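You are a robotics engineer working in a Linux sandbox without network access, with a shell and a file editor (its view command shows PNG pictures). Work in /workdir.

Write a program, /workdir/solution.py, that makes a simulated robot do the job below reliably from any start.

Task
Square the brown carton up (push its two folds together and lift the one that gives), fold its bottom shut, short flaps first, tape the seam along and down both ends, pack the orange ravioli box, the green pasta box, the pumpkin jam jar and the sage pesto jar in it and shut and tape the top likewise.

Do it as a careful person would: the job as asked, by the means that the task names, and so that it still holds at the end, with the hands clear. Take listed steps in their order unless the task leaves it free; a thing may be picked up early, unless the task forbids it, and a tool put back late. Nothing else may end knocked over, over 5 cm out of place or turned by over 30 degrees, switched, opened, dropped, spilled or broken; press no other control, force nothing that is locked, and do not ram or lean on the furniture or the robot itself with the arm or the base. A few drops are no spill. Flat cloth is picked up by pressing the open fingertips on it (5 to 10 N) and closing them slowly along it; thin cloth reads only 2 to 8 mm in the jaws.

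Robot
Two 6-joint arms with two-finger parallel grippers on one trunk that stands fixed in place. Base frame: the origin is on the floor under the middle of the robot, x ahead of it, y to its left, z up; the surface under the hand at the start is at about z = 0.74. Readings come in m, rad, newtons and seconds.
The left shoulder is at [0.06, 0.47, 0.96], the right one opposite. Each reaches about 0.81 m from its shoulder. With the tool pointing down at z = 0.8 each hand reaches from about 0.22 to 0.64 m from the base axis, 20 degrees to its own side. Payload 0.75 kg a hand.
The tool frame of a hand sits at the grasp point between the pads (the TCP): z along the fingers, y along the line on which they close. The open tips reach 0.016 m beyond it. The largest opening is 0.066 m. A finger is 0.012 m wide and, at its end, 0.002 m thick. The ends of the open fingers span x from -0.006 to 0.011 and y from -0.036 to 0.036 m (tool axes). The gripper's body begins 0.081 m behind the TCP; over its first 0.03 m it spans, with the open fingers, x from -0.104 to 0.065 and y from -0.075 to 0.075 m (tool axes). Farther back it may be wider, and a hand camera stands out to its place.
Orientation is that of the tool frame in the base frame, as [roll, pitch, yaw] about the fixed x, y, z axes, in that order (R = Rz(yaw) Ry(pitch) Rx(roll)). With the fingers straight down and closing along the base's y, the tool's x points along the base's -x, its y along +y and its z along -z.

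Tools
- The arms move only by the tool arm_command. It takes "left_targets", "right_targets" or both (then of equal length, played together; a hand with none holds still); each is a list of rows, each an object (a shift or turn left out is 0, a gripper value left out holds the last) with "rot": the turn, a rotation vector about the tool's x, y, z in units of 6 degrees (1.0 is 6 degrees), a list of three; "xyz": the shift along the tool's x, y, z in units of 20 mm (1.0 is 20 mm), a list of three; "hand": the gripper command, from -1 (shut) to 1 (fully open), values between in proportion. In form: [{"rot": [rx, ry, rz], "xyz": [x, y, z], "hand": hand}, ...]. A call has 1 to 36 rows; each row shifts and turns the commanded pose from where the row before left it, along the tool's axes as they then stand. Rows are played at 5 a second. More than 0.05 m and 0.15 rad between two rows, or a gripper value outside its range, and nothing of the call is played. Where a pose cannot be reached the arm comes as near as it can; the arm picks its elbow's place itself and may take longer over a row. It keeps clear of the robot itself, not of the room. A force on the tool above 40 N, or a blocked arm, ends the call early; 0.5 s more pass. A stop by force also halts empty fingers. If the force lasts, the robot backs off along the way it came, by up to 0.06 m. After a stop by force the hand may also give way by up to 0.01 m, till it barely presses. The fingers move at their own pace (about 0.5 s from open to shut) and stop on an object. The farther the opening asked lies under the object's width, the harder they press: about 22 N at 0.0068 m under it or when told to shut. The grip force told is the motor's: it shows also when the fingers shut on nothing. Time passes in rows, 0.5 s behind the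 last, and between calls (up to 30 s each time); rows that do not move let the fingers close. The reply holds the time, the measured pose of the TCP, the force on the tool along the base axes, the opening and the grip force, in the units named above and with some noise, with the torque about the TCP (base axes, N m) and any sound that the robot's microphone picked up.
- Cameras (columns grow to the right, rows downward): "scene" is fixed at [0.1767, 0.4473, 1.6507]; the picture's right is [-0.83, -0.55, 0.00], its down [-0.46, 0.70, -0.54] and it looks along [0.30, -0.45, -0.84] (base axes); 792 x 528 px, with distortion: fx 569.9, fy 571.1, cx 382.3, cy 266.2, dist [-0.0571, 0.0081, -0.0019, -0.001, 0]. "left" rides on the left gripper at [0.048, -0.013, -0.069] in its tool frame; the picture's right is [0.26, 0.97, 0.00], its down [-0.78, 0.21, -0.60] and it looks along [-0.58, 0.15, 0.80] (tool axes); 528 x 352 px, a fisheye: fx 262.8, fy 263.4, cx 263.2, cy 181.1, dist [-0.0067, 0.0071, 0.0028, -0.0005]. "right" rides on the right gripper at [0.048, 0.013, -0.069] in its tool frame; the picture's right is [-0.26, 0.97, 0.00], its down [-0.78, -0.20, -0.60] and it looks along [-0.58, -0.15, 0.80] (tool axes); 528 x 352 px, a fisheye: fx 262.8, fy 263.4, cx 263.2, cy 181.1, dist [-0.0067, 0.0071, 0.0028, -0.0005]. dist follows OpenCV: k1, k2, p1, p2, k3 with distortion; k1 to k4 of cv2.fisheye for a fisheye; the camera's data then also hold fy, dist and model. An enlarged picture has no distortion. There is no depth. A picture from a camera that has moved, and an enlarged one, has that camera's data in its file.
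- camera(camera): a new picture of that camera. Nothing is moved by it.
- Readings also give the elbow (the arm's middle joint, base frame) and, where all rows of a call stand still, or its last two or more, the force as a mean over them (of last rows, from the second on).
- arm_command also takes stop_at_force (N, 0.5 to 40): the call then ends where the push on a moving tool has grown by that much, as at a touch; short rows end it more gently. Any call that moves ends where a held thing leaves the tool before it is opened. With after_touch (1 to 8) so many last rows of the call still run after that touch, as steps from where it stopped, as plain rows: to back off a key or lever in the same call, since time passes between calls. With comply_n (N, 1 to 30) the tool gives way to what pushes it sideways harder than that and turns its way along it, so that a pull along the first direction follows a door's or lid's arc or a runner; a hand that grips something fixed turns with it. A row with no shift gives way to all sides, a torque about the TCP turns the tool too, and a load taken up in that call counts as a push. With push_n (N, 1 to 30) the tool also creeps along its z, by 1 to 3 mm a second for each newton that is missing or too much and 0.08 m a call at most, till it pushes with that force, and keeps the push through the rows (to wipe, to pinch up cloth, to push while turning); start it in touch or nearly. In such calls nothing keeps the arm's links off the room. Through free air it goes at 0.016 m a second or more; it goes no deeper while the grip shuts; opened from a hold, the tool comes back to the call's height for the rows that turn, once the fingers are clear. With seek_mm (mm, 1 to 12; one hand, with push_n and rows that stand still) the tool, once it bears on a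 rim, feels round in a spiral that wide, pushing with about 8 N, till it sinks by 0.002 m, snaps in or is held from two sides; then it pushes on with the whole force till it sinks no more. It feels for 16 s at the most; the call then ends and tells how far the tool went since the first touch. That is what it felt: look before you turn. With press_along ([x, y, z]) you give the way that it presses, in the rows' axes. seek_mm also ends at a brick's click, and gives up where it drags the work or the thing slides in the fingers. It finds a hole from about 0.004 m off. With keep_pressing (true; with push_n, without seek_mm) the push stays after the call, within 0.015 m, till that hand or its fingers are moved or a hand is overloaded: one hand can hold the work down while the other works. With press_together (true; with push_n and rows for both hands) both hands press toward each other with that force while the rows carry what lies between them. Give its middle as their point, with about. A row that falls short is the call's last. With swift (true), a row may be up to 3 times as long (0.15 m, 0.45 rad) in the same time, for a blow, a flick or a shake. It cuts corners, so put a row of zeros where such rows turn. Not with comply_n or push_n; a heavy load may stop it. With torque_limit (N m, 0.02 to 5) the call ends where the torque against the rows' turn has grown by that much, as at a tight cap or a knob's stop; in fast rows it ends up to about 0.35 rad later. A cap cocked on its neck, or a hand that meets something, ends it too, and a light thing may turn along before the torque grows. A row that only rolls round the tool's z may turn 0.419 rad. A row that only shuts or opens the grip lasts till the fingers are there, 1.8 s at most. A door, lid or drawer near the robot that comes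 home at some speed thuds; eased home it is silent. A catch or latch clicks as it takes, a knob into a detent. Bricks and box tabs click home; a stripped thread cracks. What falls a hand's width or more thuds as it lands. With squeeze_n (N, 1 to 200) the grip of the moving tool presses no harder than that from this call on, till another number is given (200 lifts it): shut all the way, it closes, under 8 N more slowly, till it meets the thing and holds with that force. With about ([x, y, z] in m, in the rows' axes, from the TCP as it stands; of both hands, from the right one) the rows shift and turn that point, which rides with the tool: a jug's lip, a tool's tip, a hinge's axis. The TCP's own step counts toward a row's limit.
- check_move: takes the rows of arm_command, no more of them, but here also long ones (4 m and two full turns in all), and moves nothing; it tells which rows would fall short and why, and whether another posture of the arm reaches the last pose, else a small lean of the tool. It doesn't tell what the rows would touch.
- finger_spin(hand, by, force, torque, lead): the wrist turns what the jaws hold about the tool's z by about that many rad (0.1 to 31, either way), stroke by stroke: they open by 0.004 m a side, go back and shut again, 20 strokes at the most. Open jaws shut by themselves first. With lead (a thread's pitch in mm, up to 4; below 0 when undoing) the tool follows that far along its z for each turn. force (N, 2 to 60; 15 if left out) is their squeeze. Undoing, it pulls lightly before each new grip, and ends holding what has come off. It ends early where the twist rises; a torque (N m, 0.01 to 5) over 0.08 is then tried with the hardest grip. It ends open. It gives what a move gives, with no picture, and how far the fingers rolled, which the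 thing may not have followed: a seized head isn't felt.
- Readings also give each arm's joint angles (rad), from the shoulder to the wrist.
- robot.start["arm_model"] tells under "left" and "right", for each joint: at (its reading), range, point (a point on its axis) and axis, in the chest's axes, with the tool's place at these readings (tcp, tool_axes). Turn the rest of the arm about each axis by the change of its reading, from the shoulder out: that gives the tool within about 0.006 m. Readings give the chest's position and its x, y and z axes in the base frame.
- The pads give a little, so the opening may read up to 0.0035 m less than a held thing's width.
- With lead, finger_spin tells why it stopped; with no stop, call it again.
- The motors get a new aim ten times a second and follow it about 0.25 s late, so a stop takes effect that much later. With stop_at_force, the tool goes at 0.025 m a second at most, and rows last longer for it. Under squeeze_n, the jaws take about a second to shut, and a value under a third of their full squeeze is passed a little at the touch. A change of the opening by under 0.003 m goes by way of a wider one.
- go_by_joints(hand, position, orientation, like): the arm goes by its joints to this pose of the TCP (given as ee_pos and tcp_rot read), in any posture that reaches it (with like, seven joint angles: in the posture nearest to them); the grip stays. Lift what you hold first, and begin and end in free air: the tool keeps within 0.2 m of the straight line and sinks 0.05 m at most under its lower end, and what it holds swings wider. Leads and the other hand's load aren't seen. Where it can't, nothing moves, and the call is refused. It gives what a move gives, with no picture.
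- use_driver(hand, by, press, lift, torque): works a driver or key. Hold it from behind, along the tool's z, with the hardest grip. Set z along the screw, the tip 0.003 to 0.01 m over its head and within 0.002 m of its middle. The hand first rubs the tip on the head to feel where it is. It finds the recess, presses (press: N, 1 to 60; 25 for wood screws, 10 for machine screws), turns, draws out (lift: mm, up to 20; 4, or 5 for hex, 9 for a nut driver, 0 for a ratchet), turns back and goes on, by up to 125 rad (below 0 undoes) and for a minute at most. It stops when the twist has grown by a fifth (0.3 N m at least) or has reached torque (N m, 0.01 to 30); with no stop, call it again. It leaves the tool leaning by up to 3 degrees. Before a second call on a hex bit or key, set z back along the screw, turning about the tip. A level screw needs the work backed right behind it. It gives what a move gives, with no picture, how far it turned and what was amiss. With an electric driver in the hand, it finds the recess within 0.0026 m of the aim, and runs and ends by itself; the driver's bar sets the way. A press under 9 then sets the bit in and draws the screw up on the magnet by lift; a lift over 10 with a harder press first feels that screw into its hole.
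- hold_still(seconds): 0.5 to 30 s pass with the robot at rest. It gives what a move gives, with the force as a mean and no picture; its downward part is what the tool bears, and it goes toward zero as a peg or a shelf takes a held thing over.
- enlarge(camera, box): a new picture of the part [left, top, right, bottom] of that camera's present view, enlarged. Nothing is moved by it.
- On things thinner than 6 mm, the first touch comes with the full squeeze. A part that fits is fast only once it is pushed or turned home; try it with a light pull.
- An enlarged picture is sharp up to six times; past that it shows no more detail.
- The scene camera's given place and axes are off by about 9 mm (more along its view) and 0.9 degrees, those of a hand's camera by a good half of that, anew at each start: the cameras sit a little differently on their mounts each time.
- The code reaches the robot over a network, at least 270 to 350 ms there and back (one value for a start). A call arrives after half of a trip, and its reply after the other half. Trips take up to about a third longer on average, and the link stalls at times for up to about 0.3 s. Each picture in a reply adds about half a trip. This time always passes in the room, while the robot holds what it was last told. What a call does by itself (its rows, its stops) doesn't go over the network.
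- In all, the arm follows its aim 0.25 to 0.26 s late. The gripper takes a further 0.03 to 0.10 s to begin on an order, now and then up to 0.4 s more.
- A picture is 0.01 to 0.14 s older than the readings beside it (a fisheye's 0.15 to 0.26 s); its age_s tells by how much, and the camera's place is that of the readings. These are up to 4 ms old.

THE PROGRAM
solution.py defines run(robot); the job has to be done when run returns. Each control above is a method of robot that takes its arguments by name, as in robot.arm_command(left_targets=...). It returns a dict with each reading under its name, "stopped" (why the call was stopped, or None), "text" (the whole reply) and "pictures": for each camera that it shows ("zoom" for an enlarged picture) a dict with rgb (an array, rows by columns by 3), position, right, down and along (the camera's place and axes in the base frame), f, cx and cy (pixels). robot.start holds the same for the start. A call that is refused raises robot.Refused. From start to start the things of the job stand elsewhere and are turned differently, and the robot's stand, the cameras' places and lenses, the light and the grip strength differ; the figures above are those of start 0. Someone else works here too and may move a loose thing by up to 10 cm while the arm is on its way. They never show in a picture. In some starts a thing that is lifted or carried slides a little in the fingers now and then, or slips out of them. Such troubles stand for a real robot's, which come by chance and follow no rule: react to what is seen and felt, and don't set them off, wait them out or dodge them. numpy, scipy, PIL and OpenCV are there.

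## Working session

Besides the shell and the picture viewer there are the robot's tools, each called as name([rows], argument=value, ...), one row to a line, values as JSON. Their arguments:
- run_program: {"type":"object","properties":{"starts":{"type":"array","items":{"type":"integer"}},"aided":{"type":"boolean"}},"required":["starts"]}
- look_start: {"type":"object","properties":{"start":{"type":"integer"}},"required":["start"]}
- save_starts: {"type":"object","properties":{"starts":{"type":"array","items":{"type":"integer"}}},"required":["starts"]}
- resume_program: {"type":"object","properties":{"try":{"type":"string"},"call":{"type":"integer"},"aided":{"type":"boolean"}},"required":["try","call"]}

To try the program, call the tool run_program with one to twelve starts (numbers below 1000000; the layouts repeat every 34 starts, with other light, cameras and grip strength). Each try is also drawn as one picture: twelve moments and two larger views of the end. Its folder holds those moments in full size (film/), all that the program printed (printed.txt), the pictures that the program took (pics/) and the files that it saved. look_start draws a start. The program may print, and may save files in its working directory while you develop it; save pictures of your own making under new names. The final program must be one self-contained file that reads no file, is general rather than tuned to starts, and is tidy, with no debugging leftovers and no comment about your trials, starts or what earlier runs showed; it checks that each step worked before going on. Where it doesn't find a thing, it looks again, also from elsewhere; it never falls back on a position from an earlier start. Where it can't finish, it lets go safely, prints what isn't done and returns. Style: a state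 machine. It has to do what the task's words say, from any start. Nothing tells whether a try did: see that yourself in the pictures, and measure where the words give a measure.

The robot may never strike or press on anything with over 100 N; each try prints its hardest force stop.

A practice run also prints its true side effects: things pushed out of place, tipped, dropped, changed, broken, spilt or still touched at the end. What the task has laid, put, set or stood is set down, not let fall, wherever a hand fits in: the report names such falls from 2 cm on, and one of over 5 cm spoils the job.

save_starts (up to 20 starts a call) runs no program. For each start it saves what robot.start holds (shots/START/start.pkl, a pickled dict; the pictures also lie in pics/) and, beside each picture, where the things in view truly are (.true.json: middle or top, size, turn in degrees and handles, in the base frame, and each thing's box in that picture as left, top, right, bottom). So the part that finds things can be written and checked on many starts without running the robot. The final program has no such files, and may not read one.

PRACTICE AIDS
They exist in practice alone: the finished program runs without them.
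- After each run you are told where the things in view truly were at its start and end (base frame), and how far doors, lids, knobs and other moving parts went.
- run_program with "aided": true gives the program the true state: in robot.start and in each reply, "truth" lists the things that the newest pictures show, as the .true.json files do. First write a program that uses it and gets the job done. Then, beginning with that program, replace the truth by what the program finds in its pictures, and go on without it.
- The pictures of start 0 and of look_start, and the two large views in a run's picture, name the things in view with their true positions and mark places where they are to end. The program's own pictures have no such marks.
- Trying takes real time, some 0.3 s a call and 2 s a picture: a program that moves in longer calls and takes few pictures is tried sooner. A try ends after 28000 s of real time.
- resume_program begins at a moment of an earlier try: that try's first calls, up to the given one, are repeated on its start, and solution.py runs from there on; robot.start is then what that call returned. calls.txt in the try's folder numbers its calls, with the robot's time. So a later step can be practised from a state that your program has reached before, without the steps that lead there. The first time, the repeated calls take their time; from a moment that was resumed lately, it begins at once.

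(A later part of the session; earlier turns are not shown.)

```bash
cd /workdir && wc -l src/*.py && cat src/a_base.py src/c_moves.py
```

```text
   516 src/a_base.py
   434 src/b_eyes.py
   120 src/b_look.py
   190 src/c_moves.py
   891 src/d_job.py
  2151 total
"""Erect a flat carton, tape its bottom, pack four goods into it and tape its top.

The file has four parts: geometry, the arms, the eyes, and the job's state machine.
Lengths are in metres and forces in newtons; joint angles are in radians, all others in degrees.
"""
from collections import Counter

import cv2
import numpy as np
from scipy.linalg import block_diag
from scipy.optimize import least_squares
from scipy.spatial.transform import Rotation

# ------------------------------------------------------------------------------------ geometry

X, Y, Z = np.eye(3)
NONE = np.zeros(3)
TABLE = 0.74
BOARD = 0.008                               # the gift board's thickness

LENGTH, WIDTH, HEIGHT, FLAP, CARD = 0.22, 0.15, 0.101, 0.075, 0.0035
HALF = LENGTH / 2 + CARD                    # from the carton's middle to the outside of an end wall
LYING = TABLE + WIDTH / 2 + CARD            # height of the carton's middle: on a long wall,
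ON_FLAPS = TABLE + FLAP + HEIGHT / 2        # on its open top flaps,
UPRIGHT = TABLE + CARD + HEIGHT / 2         # on its shut bottom


class Trouble(Exception):
    """A step did not work."""


def sin(degrees):
    return np.sin(np.radians(degrees))


def cos(degrees):
    return np.cos(np.radians(degrees))


def norm(vector):
    return np.linalg.norm(vector, axis=-1)


def unit(vector):
    return np.asarray(vector, float) / norm(vector)


def level(vector):
    return np.array([vector[0], vector[1], 0.0])


def at_height(point, z):
    return np.array([point[0], point[1], z])


def heading(vector):
    return np.degrees(np.arctan2(vector[1], vector[0]))


def wrap(angle, period=360):
    return (angle + period / 2) % period - period / 2


def mix(a, b, s):
    return a + (b - a) * s


def ramp(s, begin, end):
    """0 up to begin, 1 from end on, linear between."""
    return float(np.clip((s - begin) / (end - begin), 0, 1))


def rotation(vector):
    return cv2.Rodrigues(np.asarray(vector, float))[0]


def turn(axis, degrees):
    return rotation(unit(axis) * np.radians(degrees))


def turn_between(a, b):
    """Rotation vector, in the axes a, that takes them to the axes b."""
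    return Rotation.from_matrix(a.T @ b).as_rotvec()


def tool_axes(along, camera_side):
    along = unit(along)
    x = unit(camera_side - along * (along @ camera_side))
    return np.column_stack([x, np.cross(along, x), along])


def leaning(side, degrees):
    """Tool axes with the wrist leant from upright toward side, the camera under it."""
    return tool_axes(-Z * cos(degrees) - side * sin(degrees), side * cos(degrees) - Z * sin(degrees))


class Place:
    """Middle and heading of a thing: u is its level axis at that heading, v the one to its left."""

    def __init__(self, middle, yaw):
        self.middle = np.array(middle, float)
        self.yaw = float(yaw)
        self.axes = turn(Z, yaw)
        self.u, self.v = self.axes[:, 0], self.axes[:, 1]

    @property
    def values(self):
        return np.array([*self.middle[:2], self.yaw])

    def point(self, u=0.0, v=0.0, up=0.0):
        return self.middle + self.axes @ [u, v, up]

    def local(self, point):
        return (point - self.middle) @ self.axes

    def at(self, place):
        return Place(at_height(place.middle, self.middle[2]), place.yaw)

    def toward(self, other, s):
        return Place(mix(self.middle, other.middle, s), mix(self.yaw, other.yaw, s))

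    def near(self, other, distance, degrees):
        return norm(level(self.middle - other.middle)) < distance and abs(self.yaw - other.yaw) < degrees


class Carton(Place):
    """The carton: v runs along its seam. A flap's angle is 0 when it stands up and 90 when it is shut.

    Its stance is the height of its middle: LYING, ON_FLAPS or UPRIGHT. Its corner is 2 when it is flat and 90 when it
    is square. The flaps are the upper ones, in the order near, far, left, right.
    """

    def __init__(self, place, stance, corner=90.0, flaps=(0, 0, 0, 0), taped=False):
        super().__init__(at_height(place.middle, stance), place.yaw)
        self.stance, self.corner, self.flaps, self.taped = stance, corner, np.array(flaps, float), taped

    @property
    def values(self):
        return np.array([*self.middle[:2], self.yaw, self.corner, *self.flaps])

    def at(self, place):
        return Carton(place, self.stance, self.corner, self.flaps, self.taped)

    @property
    def loose(self):
        """The upper flaps that are in sight and free to swing."""
        return () if self.stance == LYING or self.taped else (2, 3, 0, 1) if self.flaps[:2].max() < 45 else (0, 1)

    def long_wall(self, side):
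        """The middle of the far (1) or the near (-1) wall."""
        return Place(self.point(side * WIDTH / 2 * sin(self.corner), -side * WIDTH / 2 * cos(self.corner)), self.yaw)

    def toward(self, other, s):
        return self.at(super().toward(other, s))


class Good(Place):
    """A thing to be packed, of a size along its own axes."""

    def __init__(self, name, middle, yaw, tipped=False):
        super().__init__(middle, yaw)
        self.name, self.round, self.tipped = name, "jar" in name, tipped
        self.size = np.array([0.05, 0.05, 0.048] if self.round else [0.11, 0.04, 0.052] if tipped else [0.11, 0.052, 0.04])

    def at(self, place):
        return Good(self.name, at_height(place.middle, self.middle[2]), place.yaw, self.tipped)

    def standing(self, board):
        """The good at the height of what is under it."""
        on_board = np.all(np.abs(board.local(self.middle)[:2]) < [0.1, 0.15])
        return Good(self.name, at_height(self.middle, TABLE + BOARD * on_board + self.size[2] / 2), self.yaw, self.tipped)


# ---------------------------------------------------------------------------------------- arms

TIP = np.array([0, 0, 0.016])               # the fingertips, in the tool's axes
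OPEN = 0.066
WRIST = 0.1997                              # from the wrist to the TCP
FOREARM = 0.3
LONGEST = 0.58                              # from the shoulder to the wrist, short of a straight arm
LEAST_BEND = 0.16
UPPER_ARM = np.array([0.06, 0, 0.3])
LOW = np.array([-3.054, -1.815, 0.035, -3.054, -1.8326, -3.054])
HIGH = np.array([3.054, 1.2217, 3.107, 3.054, 2.199, 3.054])
STIFFNESS = np.array([170, 265, 227, 75, 37, 15.0])                 # N m for each radian of lag
FRICTION = np.array([0.003, 0.015, 0.008, 0.003, 0.005, 0.005])     # lag of a moving joint
FLANGE = turn(Y, -90) @ np.diag([-1.0, 1, -1])
FAST, EASY, SLOW = 0.04, 0.018, 0.007       # paces: the way made in one row


class Aim:
    """Where a hand's working point is to be, how the tool is turned, the force to put out, and the opening."""

    def __init__(self, point, axes, force=NONE, opening=None):
        self.point, self.axes, self.force = np.array(point, float), axes, np.array(force, float)
        self.opening = opening

    def moved(self, shift, force=NONE):
        return Aim(self.point + shift, self.axes, force, self.opening)

    def opened(self, opening):
        return Aim(self.point, self.axes, self.force, opening)

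    def carried(self, before, after):
        """The aim as it rides along with a thing from one place to another."""
        spin = turn(Z, after.yaw - before.yaw)
        return Aim(after.middle + spin @ (self.point - before.middle), spin @ self.axes, self.force, self.opening)

    def toward(self, other, s):
        axes = self.axes @ rotation(turn_between(self.axes, other.axes) * s)
        return Aim(mix(self.point, other.point, s), axes, mix(self.force, other.force, s), other.opening)


class Arm:
    """One arm: its kinematics, its readings, and what it was last told."""

    def __init__(self, name):
        self.name = name
        self.side = 1 if name == "left" else -1
        self.shoulder = np.array([0.06, 0.47 * self.side, 0.96])
        self.work = TIP                     # the point that aims refer to, in the tool's axes
        self.sag = np.zeros(6)              # lag of the joints that is not friction
        self.drag = np.zeros(6)             # the way each joint last moved, -1 to 1

    def read(self, reply):
        self.tcp = np.array(reply[self.name + "_ee_pos"])
        self.axes = Rotation.from_euler("xyz", reply[self.name + "_tcp_rot"]).as_matrix()
        self.joints = np.delete(reply[self.name + "_joint angles"], 2)
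        self.force = np.array(reply[self.name + "_force"])
        self.opening = reply[self.name + "_grip_width"]

    @property
    def point(self):
        return self.tcp + self.axes @ self.work

    def restart(self):
        """Take the measured pose as the commanded one, as the robot does after a stop."""
        self.sent = (self.tcp, self.axes)
        self.planned = self.joints
        self.aim = Aim(self.point, self.axes)

    def work_at(self, point):
        self.aim = self.aim.moved(self.aim.axes @ (point - self.work), self.aim.force)
        self.work = point

    def chain(self, q):
        """TCP, tool axes, elbow, wrist and the six joint axes at the joint angles q."""
        base = rotation(-self.side * q[0] * Z)
        elbow = self.shoulder + base @ rotation(q[1] * Y) @ UPPER_ARM
        fore = base @ rotation((q[1] + q[2] - np.pi / 2) * Y)
        wrist = elbow + FOREARM * fore[:, 0]
        rolled = fore @ rotation(-self.side * q[3] * X)
        axes = rolled @ rotation(q[4] * Y) @ rotation(-self.side * q[5] * X) @ FLANGE
        hinges = [-self.side * Z, base[:, 1], base[:, 1], -self.side * fore[:, 0], rolled[:, 1],
                  -self.side * axes[:, 2]]
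        return wrist + WRIST * axes[:, 2], axes, elbow, wrist, hinges

    def aim_at(self, q):
        tcp, axes = self.chain(q)[:2]
        return Aim(tcp + axes @ self.work, axes)

    def to_wrist(self, aim):
        return aim.point - aim.axes @ (self.work + WRIST * Z) - self.shoulder

    def stretch(self, aim):
        """Distance of the wrist from the shoulder."""
        return norm(self.to_wrist(aim))

    def forearm(self, aim):
        """The first three joints' angles for an aim, and the forearm's axes."""
        wrist = self.to_wrist(aim)
        upper = norm(UPPER_ARM)
        span = min(norm(wrist), upper + FOREARM - 0.006)
        azimuth = np.arctan2(wrist[1], wrist[0])
        rise = np.arctan2(wrist[2], norm(wrist[:2]))
        up = rise + np.arccos((upper ** 2 + span ** 2 - FOREARM ** 2) / (2 * upper * span))
        shoulder = np.pi / 2 - up - np.arctan2(UPPER_ARM[0], UPPER_ARM[2])
        pitch = np.arctan2(upper * np.sin(up) - span * np.sin(rise), span * np.cos(rise) - upper * np.cos(up))
        return ([-self.side * azimuth, shoulder, pitch - shoulder + np.pi / 2],
                rotation(azimuth * Z) @ rotation(pitch * Y))

    def eased(self, aim):
        """The aim with the hand leant just so far that neither the elbow nor the wrist is straight."""
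        for _ in range(40):
            wrist, fore = self.to_wrist(aim), self.forearm(aim)[1]
            hand = aim.axes[:, 2] @ fore
            if norm(wrist) > LONGEST:
                hinge = np.cross(aim.point - self.shoulder, wrist)
            elif norm(hand[1:]) < LEAST_BEND:
                hinge = np.copysign(1, hand[1]) * fore[:, 2]
            else:
                break
            aim = Aim(aim.point, turn(hinge, 1) @ aim.axes, aim.force, aim.opening)
        return aim

    def postures(self, aim):
        """The joint angles for an aim, with the wrist bent either way."""
        aim = self.eased(aim)
        joints, fore = self.forearm(aim)
        hand = fore.T @ aim.axes @ FLANGE.T
        twist, roll = np.arctan2(hand[1, 0], -hand[2, 0]), np.arctan2(hand[0, 1], hand[0, 2])
        bend = np.arccos(np.clip(hand[0, 0], -1, 1))
        return [np.array([*joints, -self.side * wrap(twist + flip, 2 * np.pi), sign * bend,
                          -self.side * wrap(roll + flip, 2 * np.pi)]) for flip, sign in ((0, 1), (np.pi, -1))]

    def solve(self, aim, near):
        both = [near + wrap(q - near, 2 * np.pi) for q in self.postures(aim)]
        return min(both, key=lambda q: np.abs(q - near).sum())

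    def track(self, aims, q):
        """Joint angles along a row of aims, beginning near q."""
        path = []
        for aim in aims:
            q = self.solve(aim, q)
            path.append(q)

    def room(self, aims, q=None):
        """How far a row of aims keeps the arm from its joints' ends, from straight joints and from its own base."""
        path = self.track(aims, self.postures(aims[0])[0] if q is None else q)
        wrists = np.array([self.to_wrist(aim) for aim in aims])
        return min((path - LOW).min(), (HIGH - path).min(), np.abs(path[:, 4]).min() - 0.2,
                   3 * (norm(wrists[:, :2]).min() - 0.12), 4 * (0.62 - norm(wrists).max()))

    def entry(self, aims):
        """The posture at the first aim from which the others can be followed, the usual one if it will do."""
        usual, flipped = self.postures(aims[0])
        return flipped if min(self.room(aims, flipped), 0.05) > self.room(aims, usual) + 0.1 else usual

    def jacobian(self, q):
        """How the working point shifts and the tool turns with each joint."""
        tcp, axes, elbow, wrist, hinges = self.chain(q)
        levers = tcp + axes @ self.work - np.array([self.shoulder, self.shoulder, elbow, wrist, wrist, wrist])
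        return np.hstack([np.cross(hinges, levers), hinges]).T

    def row(self, q, aim):
        """The next row toward the joint angles q, led by the arm's lag and by the force of the aim."""
        self.drag = np.clip(self.drag + (q - self.planned) / 0.004, -1, 1)
        self.planned, self.aim = q, aim
        led = q + self.sag + FRICTION * self.drag + aim.force @ self.jacobian(q)[:3] / STIFFNESS
        tcp, axes = self.chain(np.clip(led, LOW + 0.01, HIGH - 0.01))[:2]
        shift, spin = self.sent[1].T @ (tcp - self.sent[0]), turn_between(self.sent[1], axes)
        share = 1 / max(1, norm(shift) / 0.049, norm(spin) / 0.148)
        self.sent = (self.sent[0] + self.sent[1] @ shift * share, self.sent[1] @ rotation(spin * share))
        row = {"xyz": (shift * share / 0.02).tolist(), "rot": (np.degrees(spin * share) / 6).tolist()}
        if aim.opening is not None:
            row["hand"] = float(np.clip(2 * aim.opening / OPEN - 1, -1, 1))
        return row

    def adopt_wrist(self):
        """Near a straight wrist the robot may bend it the other way than planned."""
        if abs(self.joints[3] - self.planned[3]) > np.pi / 2:
            self.planned = self.solve(self.aim, self.joints)
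            self.sag[3:] = 0

    def learn(self, gain):
        """Lead the joints further by what the arm fell short of its plan, but not along the force it puts out."""
        goal, weights = self.aim_at(self.planned), np.array([1, 1, 1, 0.2, 0.2, 0.2])
        push = self.aim.force / max(norm(self.aim.force), 1)
< truncated lines 367-416 >
...   arm.restart()
                return False
        for arm in paths:
            arm.adopt_wrist()
            arm.learn(learn)
        return True

    @staticmethod
    def timing(path, pace):
        """The values of s at which to take rows from path(s), a pair of aims for s from 0 to 1."""
        marks = np.linspace(0, 1, 25)
        pairs = [path(s) for s in marks]
        costs = [max(max(norm(b.point - a.point) + norm(b.force - a.force) * 0.0012,
                         norm(turn_between(a.axes, b.axes)) * max(0.2, pace / 0.13))
                     for a, b in zip(*two) if a) for two in zip(pairs, pairs[1:])]
        spent = np.concatenate([[0], np.cumsum(costs) + 1e-9 * marks[1:]])
        return np.interp(np.linspace(0, spent[-1], max(2, int(np.ceil(spent[-1] / pace))) + 1)[1:], spent, marks)

    def follow(self, path, pace=EASY, **options):
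        """Move along path(s), a pair of aims for s from 0 to 1."""
        pairs = [path(s) for s in self.timing(path, pace)]
        return self.play({arm: list(zip(arm.track(aims, arm.planned), aims))
                          for arm, aims in zip(self.arms, zip(*pairs)) if aims[0]}, **options)

    def insist(self, path, parts, pace=EASY, learn=0.7, **options):
        """Follow a path in parts, leading the arms further after each by what a load held them back."""
        return all(self.follow(lambda s: path((part + s) / parts), pace, learn=learn, **options)
                   for part in range(parts))

    def go(self, *pairs, pace=EASY, **options):
        """Move in straight lines through pairs of aims."""
        stops = [[arm.aim if aim else None for arm, aim in zip(self.arms, pairs[0])], *pairs]

        def path(s):
            leg = min(int(s * len(pairs)), len(pairs) - 1)
            return [a and a.toward(b, s * len(pairs) - leg) for a, b in zip(stops[leg], stops[leg + 1])]
        return self.follow(path, pace, **options)

    def travel(self, *pairs, **options):
        """Move through free air. A stop may be a false reading, a second one is not."""
        if not (self.go(*pairs, **options) or self.go(pairs[-1], **{**options, "pace": SLOW})):
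            raise Trouble("something is in a hand's way")

    def reach(self, *pairs, within=0.003, **options):
        """Move through free air, and make up for what is missing at the end."""
        self.travel(*pairs, learn=1.0, **options)
        for _ in range(2):
            if any(aim and norm(arm.point - aim.point) > within for arm, aim in zip(self.arms, pairs[-1])):
                self.travel(pairs[-1], learn=0.7)

    def bear(self, pair, force, depth=0.024):
        """Lower the hands from a pair of aims till each reads an upward force; False if one finds nothing."""
        pair = [aim and aim.moved(NONE, aim.force + Z * (5.5 - force)) for aim in pair]
        for _ in np.arange(0, depth, 0.003):
            if not self.go(pair, pace=SLOW):
                return True
            pair = [aim.moved(-0.003 * Z, aim.force) if aim and arm.force[2] < force else None
                    for arm, aim in zip(self.arms, pair)]
            if not any(pair):
                return True
        return False

    def swing(self, postures, openings=(None, None)):
        """Move through free air by the joints, to a pair of postures."""
        for arm, q in zip(self.arms, postures):
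            if q is not None and q[4] * arm.planned[4] < 0:
                self.flip_wrist(arm, q)
        moves = [(arm, arm.planned, q, opening) for arm, q, opening in zip(self.arms, postures, openings)
                 if q is not None]
        marks = self.timing(lambda s: [arm.aim_at(mix(begin, end, s)) for arm, begin, end, _ in moves], FAST)
        return self.play({arm: [(q, arm.aim_at(q).opened(opening)) for q in mix(begin, end, marks[:, None])]
                          for arm, begin, end, opening in moves}, learn=1.0)

    def flip_wrist(self, arm, q):
        """Bend the wrist the other way, on the way to a posture or, failing that, farther off to the arm's own side."""
        aside = Aim([0.33, 0.3 * arm.side, 1.08], arm.aim.axes)
        for attempt in range(3):
            goal = q if attempt < 2 else min(arm.postures(aside), key=lambda other: -other[4] * q[4])
            tcp, axes = arm.chain(goal)[:2]
            try:
                self.call("go_by_joints", hand=arm.name, position=tcp.tolist(), like=np.insert(goal, 2, 0).tolist(),
                          orientation=Rotation.from_matrix(axes).as_euler("xyz").tolist())
            except self.robot.Refused:
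                self.go(self.only(arm, aside), pace=FAST, learn=1.0)
                continue
            arm.restart()
            arm.sent = (tcp, axes)
            return
        raise Trouble("a wrist cannot be turned round")

    def only(self, arm, aim):
        return [aim if other is arm else None for other in self.arms]

    def enter(self, *pairs):
        """Swing to the first of some pairs of aims, in postures from which the others can be followed."""
        postures = [arm.entry(aims) if aims[0] else None for arm, aims in zip(self.arms, zip(*pairs))]
        if not any(self.swing(postures, [aim and aim.opening for aim in pairs[0]]) for _ in range(2)):
            raise Trouble("something is in an arm's way")

    def grip(self, arm, opening, rows=4, **options):
        return self.play({arm: [(arm.planned, arm.aim.opened(opening))] * rows}, **options)

    def rise(self, z, arms=None):
        """Lift the hands straight up till their working points are no lower than z."""
        pair = [arm.aim.moved(Z * (z - arm.aim.point[2])) if arm in (arms or self.arms) and arm.aim.point[2] < z - 0.005
                else None for arm in self.arms]
        if any(pair):
            self.travel(pair, pace=FAST, learn=1.0)


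# ------------------------------------------------------------------------------- hands on the carton

SQUEEZE = 13
GRIP_DEPTH = 0.019                          # from the top of a good down to the fingertips
GUN_GRIP = np.array([-0.05, -0.0167, 0])    # on the handle, in the gun's axes
HELD_GUN = turn(Z, 180) @ turn(Y, 47) @ np.diag([-1.0, 1, -1])      # the hanging gun's axes, in the tool's axes
HELD_ROLLER = np.array([0.137, 0.038, 0.14])


def lifted(pair, height):
    return [aim and aim.moved(Z * height) for aim in pair]


def raised(pair, z=CLEAR):
    return [aim and aim.moved(Z * max(0, z - aim.point[2])) for aim in pair]


def samples(path, count=12):
    return [path(s) for s in np.linspace(0, 1, count + 1)]


def resting(arm):
    return Aim([0.27, 0.42 * arm.side, 1.05], leaning(-X, 0), opening=OPEN)


def corner_at(diagonal):
    """The angle to which the carton's corners have opened when its two folds are a diagonal apart."""
    return np.degrees(np.arccos((diagonal ** 2 - LENGTH ** 2 - WIDTH ** 2) / (2 * LENGTH * WIDTH)))


def on_flat(flat, up, force=0.0):
    """A fingertip of each hand on the flat carton."""
    return [Aim(at_height(flat.point(0, along), TABLE + 0.011 + up), leaning(np.sign(along) * flat.v, lean), -Z * force, 0.0)
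            for along, lean in ((0.155, 25), (-0.09, 5))]


def on_folds(fold, v, angle, tilt, force):
    """Both hands in the grooves of the folds of a carton opened to an angle, its left fold lifted by a tilt."""
    slope = angle - tilt
    crease = fold - v * LENGTH
    left = crease + LENGTH * (v * cos(tilt) + Z * sin(tilt)) - Z * 0.008 * ramp(tilt, 0, 10)
    right = at_height(crease - v * (WIDTH * cos(slope) + 0.011), TABLE + WIDTH * sin(slope) - mix(0.005, 0.012, ramp(angle, 45, 65)))
    push = unit(left - right) * force
    return (Aim(left, leaning(v, np.clip(max(slope - 25, tilt - 10), 27, 52)), -0.6 * push, 0.04),
            Aim(right, leaning(-v, max(mix(21, 15, ramp(angle, 20, 50)), tilt - 30)), push, 0.04))


def on_corner(held, side, corner, gap=0.0):
    """The shut left fingertips on the left wall, across from the middle of the long wall that is held (1: the far one)."""
    point = held.point(-side * 0.12 * sin(corner), side * 0.12 * cos(corner) + HALF + gap, 0.025)
    return Aim(point, leaning(held.v, 36), opening=0.0), None


def on_ends(box, gap=0.0, force=0.0):
    """The open fingertips of both hands against the end walls."""
    normal = turn(Z, box.corner - 90) @ box.v
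    return [Aim(box.point(0, side * LENGTH / 2, 0.02) + side * normal * (CARD + 0.004 + gap), leaning(side * normal, 31),
                -side * box.v * force, OPEN) for side in (1, -1)]


def on_pivots(place, roll, gap=0.0, force=0.0):
    """The shut fingertips edge on against the end walls, rolled about the level line through a place."""
    pair = []
    for side, first, last in ((1, 22, 31), (-1, 26, 36)):
        slope = mix(first, last, roll / 180) * cos(roll) - side * 8 * sin(roll)
        axes = turn(place.v, -roll) @ leaning(side * place.v, 90 - slope) @ turn(Z, -90)
        pair.append(Aim(place.point(0, side * (HALF + 0.001 + gap)), axes, -side * place.v * force, 0.0))
    return pair


def by_flap(place, tilt, slant, opening=None):
    """The right jaws across the edge of a long flap, which is level at a tilt of 0 and upright at 90."""
    axes = place.axes @ turn(Y, tilt) @ tool_axes([cos(slant), sin(slant), 0], -Y)
    return None, Aim(place.middle, axes, opening=opening)


def on_flap(hinge, inward, angle, radius, off):
    """A point off the outer face of a flap that is folded inward from upright by an angle."""
    return hinge + radius * (Z * cos(angle) + inward * sin(angle)) + off * (Z * sin(angle) - inward * cos(angle))


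def on_short_flaps(box, angle, off):
    """The shut fingers on both short flaps, turned so that they pass between the long ones."""
    pair, radius = [], np.interp(angle, [55, 90, 138], [0.044, 0.035, 0.046])
    for side in (1, -1):
        axes = leaning(side * box.v, mix(32, 17, ramp(angle, 80, 145))) @ turn(Z, -90 * side)
        hinge = box.point(0, side * LENGTH / 2, HEIGHT / 2 - CARD)
        pair.append(Aim(on_flap(hinge, -side * box.v, angle, radius, off), axes, opening=0.0))
    return pair


def on_far_flap(box, angle, off):
    """The nearer fingertip of the open left hand on the far flap."""
    hinge = box.point(WIDTH / 2 + 0.034, 0.06 + 0.015 * ramp(angle, 60, 90), HEIGHT / 2)
    point = on_flap(hinge, -box.u, angle, mix(0.054, 0.046, ramp(angle, 30, 90)), off)
    return Aim(point, leaning(box.v, 36 + 6 * ramp(angle, 60, 90)), opening=OPEN), None


def on_near_flap(box, angle, off):
    """Both right fingertips on the near flap."""
    point = on_flap(box.point(-WIDTH / 2, 0.03, HEIGHT / 2), box.u, angle, mix(0.06, 0.05, ramp(angle, 30, 90)), off)
    return None, Aim(point, leaning(-box.u, mix(22, 38, ramp(angle, 0, 60))), opening=OPEN)


def outside(hand, box, angle):
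    """A hand well outside its long flap, which stands at an angle."""
    return [aim and aim.moved(side * 0.04 * ramp(-angle, 5, 55) * box.u)
            for aim, side in zip(hand(box, angle - 15, 0.018), (1, -1))]


def on_near_wall(box):
    """Both right fingertips as a stop for the near wall."""
    return Aim(box.point(-WIDTH / 2 - CARD - 0.008, 0.045, 0.02), leaning(-box.u, 31), opening=OPEN)


def between_short_flaps(box, up, opening):
    """The right fingers in the gap between the short flaps' ends, clear of both long flaps."""
    return Aim(box.point(-0.034, 0, HEIGHT / 2 + up), leaning(-box.u, 0), opening=opening)


def in_long_flaps(box, angle, off):
    """The shut fingers inside the long flaps, bent outward by an angle: the left at the near one."""
    near, far = (on_flap(box.point(side * WIDTH / 2, along, HEIGHT / 2), side * box.u, angle, 0.054, off)
                 for side, along in ((-1, 0.035), (1, 0.005)))
    return Aim(near, leaning(box.v, 46), opening=0.0), Aim(far, leaning(-box.v, 25), opening=0.0)


def astride_seam(box, angle, off):
    """The left fingertips across the left end of the seam, the farther one on the far flap."""
    opening = mix(OPEN, 0.052, ramp(angle, 50, 90))
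    point = on_flap(box.point(WIDTH / 2 - opening / 2, 0.08, HEIGHT / 2), -box.u, angle, 0.048, off)
    return Aim(point, leaning(box.v, 42), opening=opening), None


def beside_seam(box, off):
    """The shut left fingers on the far flap, leant out of the tape gun's way."""
    point = box.point(0.052, 0.02, HEIGHT / 2 + CARD + off)
    return Aim(point, leaning(turn(Z, 50) @ box.u, 50), opening=0.0), None


def with_gun(box, along, up, rake):
    """The tape gun's roller over the seam, up from the carton's top; the handle is raked forward by an angle.

    The gun can swivel in the jaws to one side, so it is leant to the other, where its handle lies on the camera.
    """
    nose = -Z * cos(rake) - box.v * sin(rake)
    lean = np.interp(along, [-HALF, -0.1, 0.1, HALF], [0, 2, 6, 10])
    axes = np.column_stack([nose, np.cross(-box.u, nose), -box.u]) @ turn(Y, lean) @ HELD_GUN.T
    return Aim(box.point(0, along, HEIGHT / 2 + CARD + up), axes)


def on_handle(gun, side):
    """The jaws from above across the tape gun's handle, with the camera on the side of its nose (1) or its end (-1)."""
    return Aim(gun.point(*GUN_GRIP) - Z * (TIP[2] + 0.001), leaning(side * gun.u, 0), opening=0.05)


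def rolled_over(way):
    """The right arm's posture over the tape gun, with the wrist rolled one way (1), the other (-1) or not (0)."""
    return np.array([0, 0, 1.3, 0, 1.4, 2.8 * way])


def on_gun(arm, gun, way):
    """The jaws across the tape gun's handle for taping, rolled over as far as the wrist allows."""
    aim = on_handle(gun, 1)
    beyond = max(0, way * arm.solve(aim, rolled_over(way))[5] - 3.0)
    return Aim(aim.point, turn(Z, way * np.degrees(beyond)) @ aim.axes, opening=0.05)


def hand_corners(aim):
    """The outermost points of the fingers, the gripper's rail, its motor and its camera."""
    corners = [[x, y, -0.091] for x in (-0.022, 0.022) for y in (-0.075, 0.075)]
    corners += [[x, y, -0.1] for x in (-0.112, 0.065) for y in (-0.021, 0.021)]
    corners += [[0, side * y, z] for side in (-1, 1) for y, z in ((0.036, 0), (0.05, -0.05))]
    return aim.point + np.array(corners) @ aim.axes.T


def on_good(good, side, lean, sideways=0.0):
    """The open jaws across a good, the wrist leant toward a side that is square to the closing line."""
    axes = leaning(side, lean) @ turn(X, sideways)
    point = at_height(good.middle, good.middle[2] + good.size[2] / 2 - GRIP_DEPTH - 0.004 * sin(lean) - 0.02 * sin(abs(sideways)))
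    return Aim(point + level(axes[:, 2]) * 0.008, axes, opening=OPEN)


def in_carton(box, good, across, along, lean, tilt):
    """The right hand with a good just over the carton's floor, the wrist tilted away from the nearer end wall."""
    axes = turn(box.u, np.copysign(tilt, along)) @ leaning(-box.u, lean)
    height = good.size @ [abs(sin(lean)) / 2, sin(tilt) / 2, cos(tilt)] - GRIP_DEPTH * cos(tilt)
    return Aim(at_height(box.point(across, along), TABLE + 2 * CARD + height + 0.001), axes)
```

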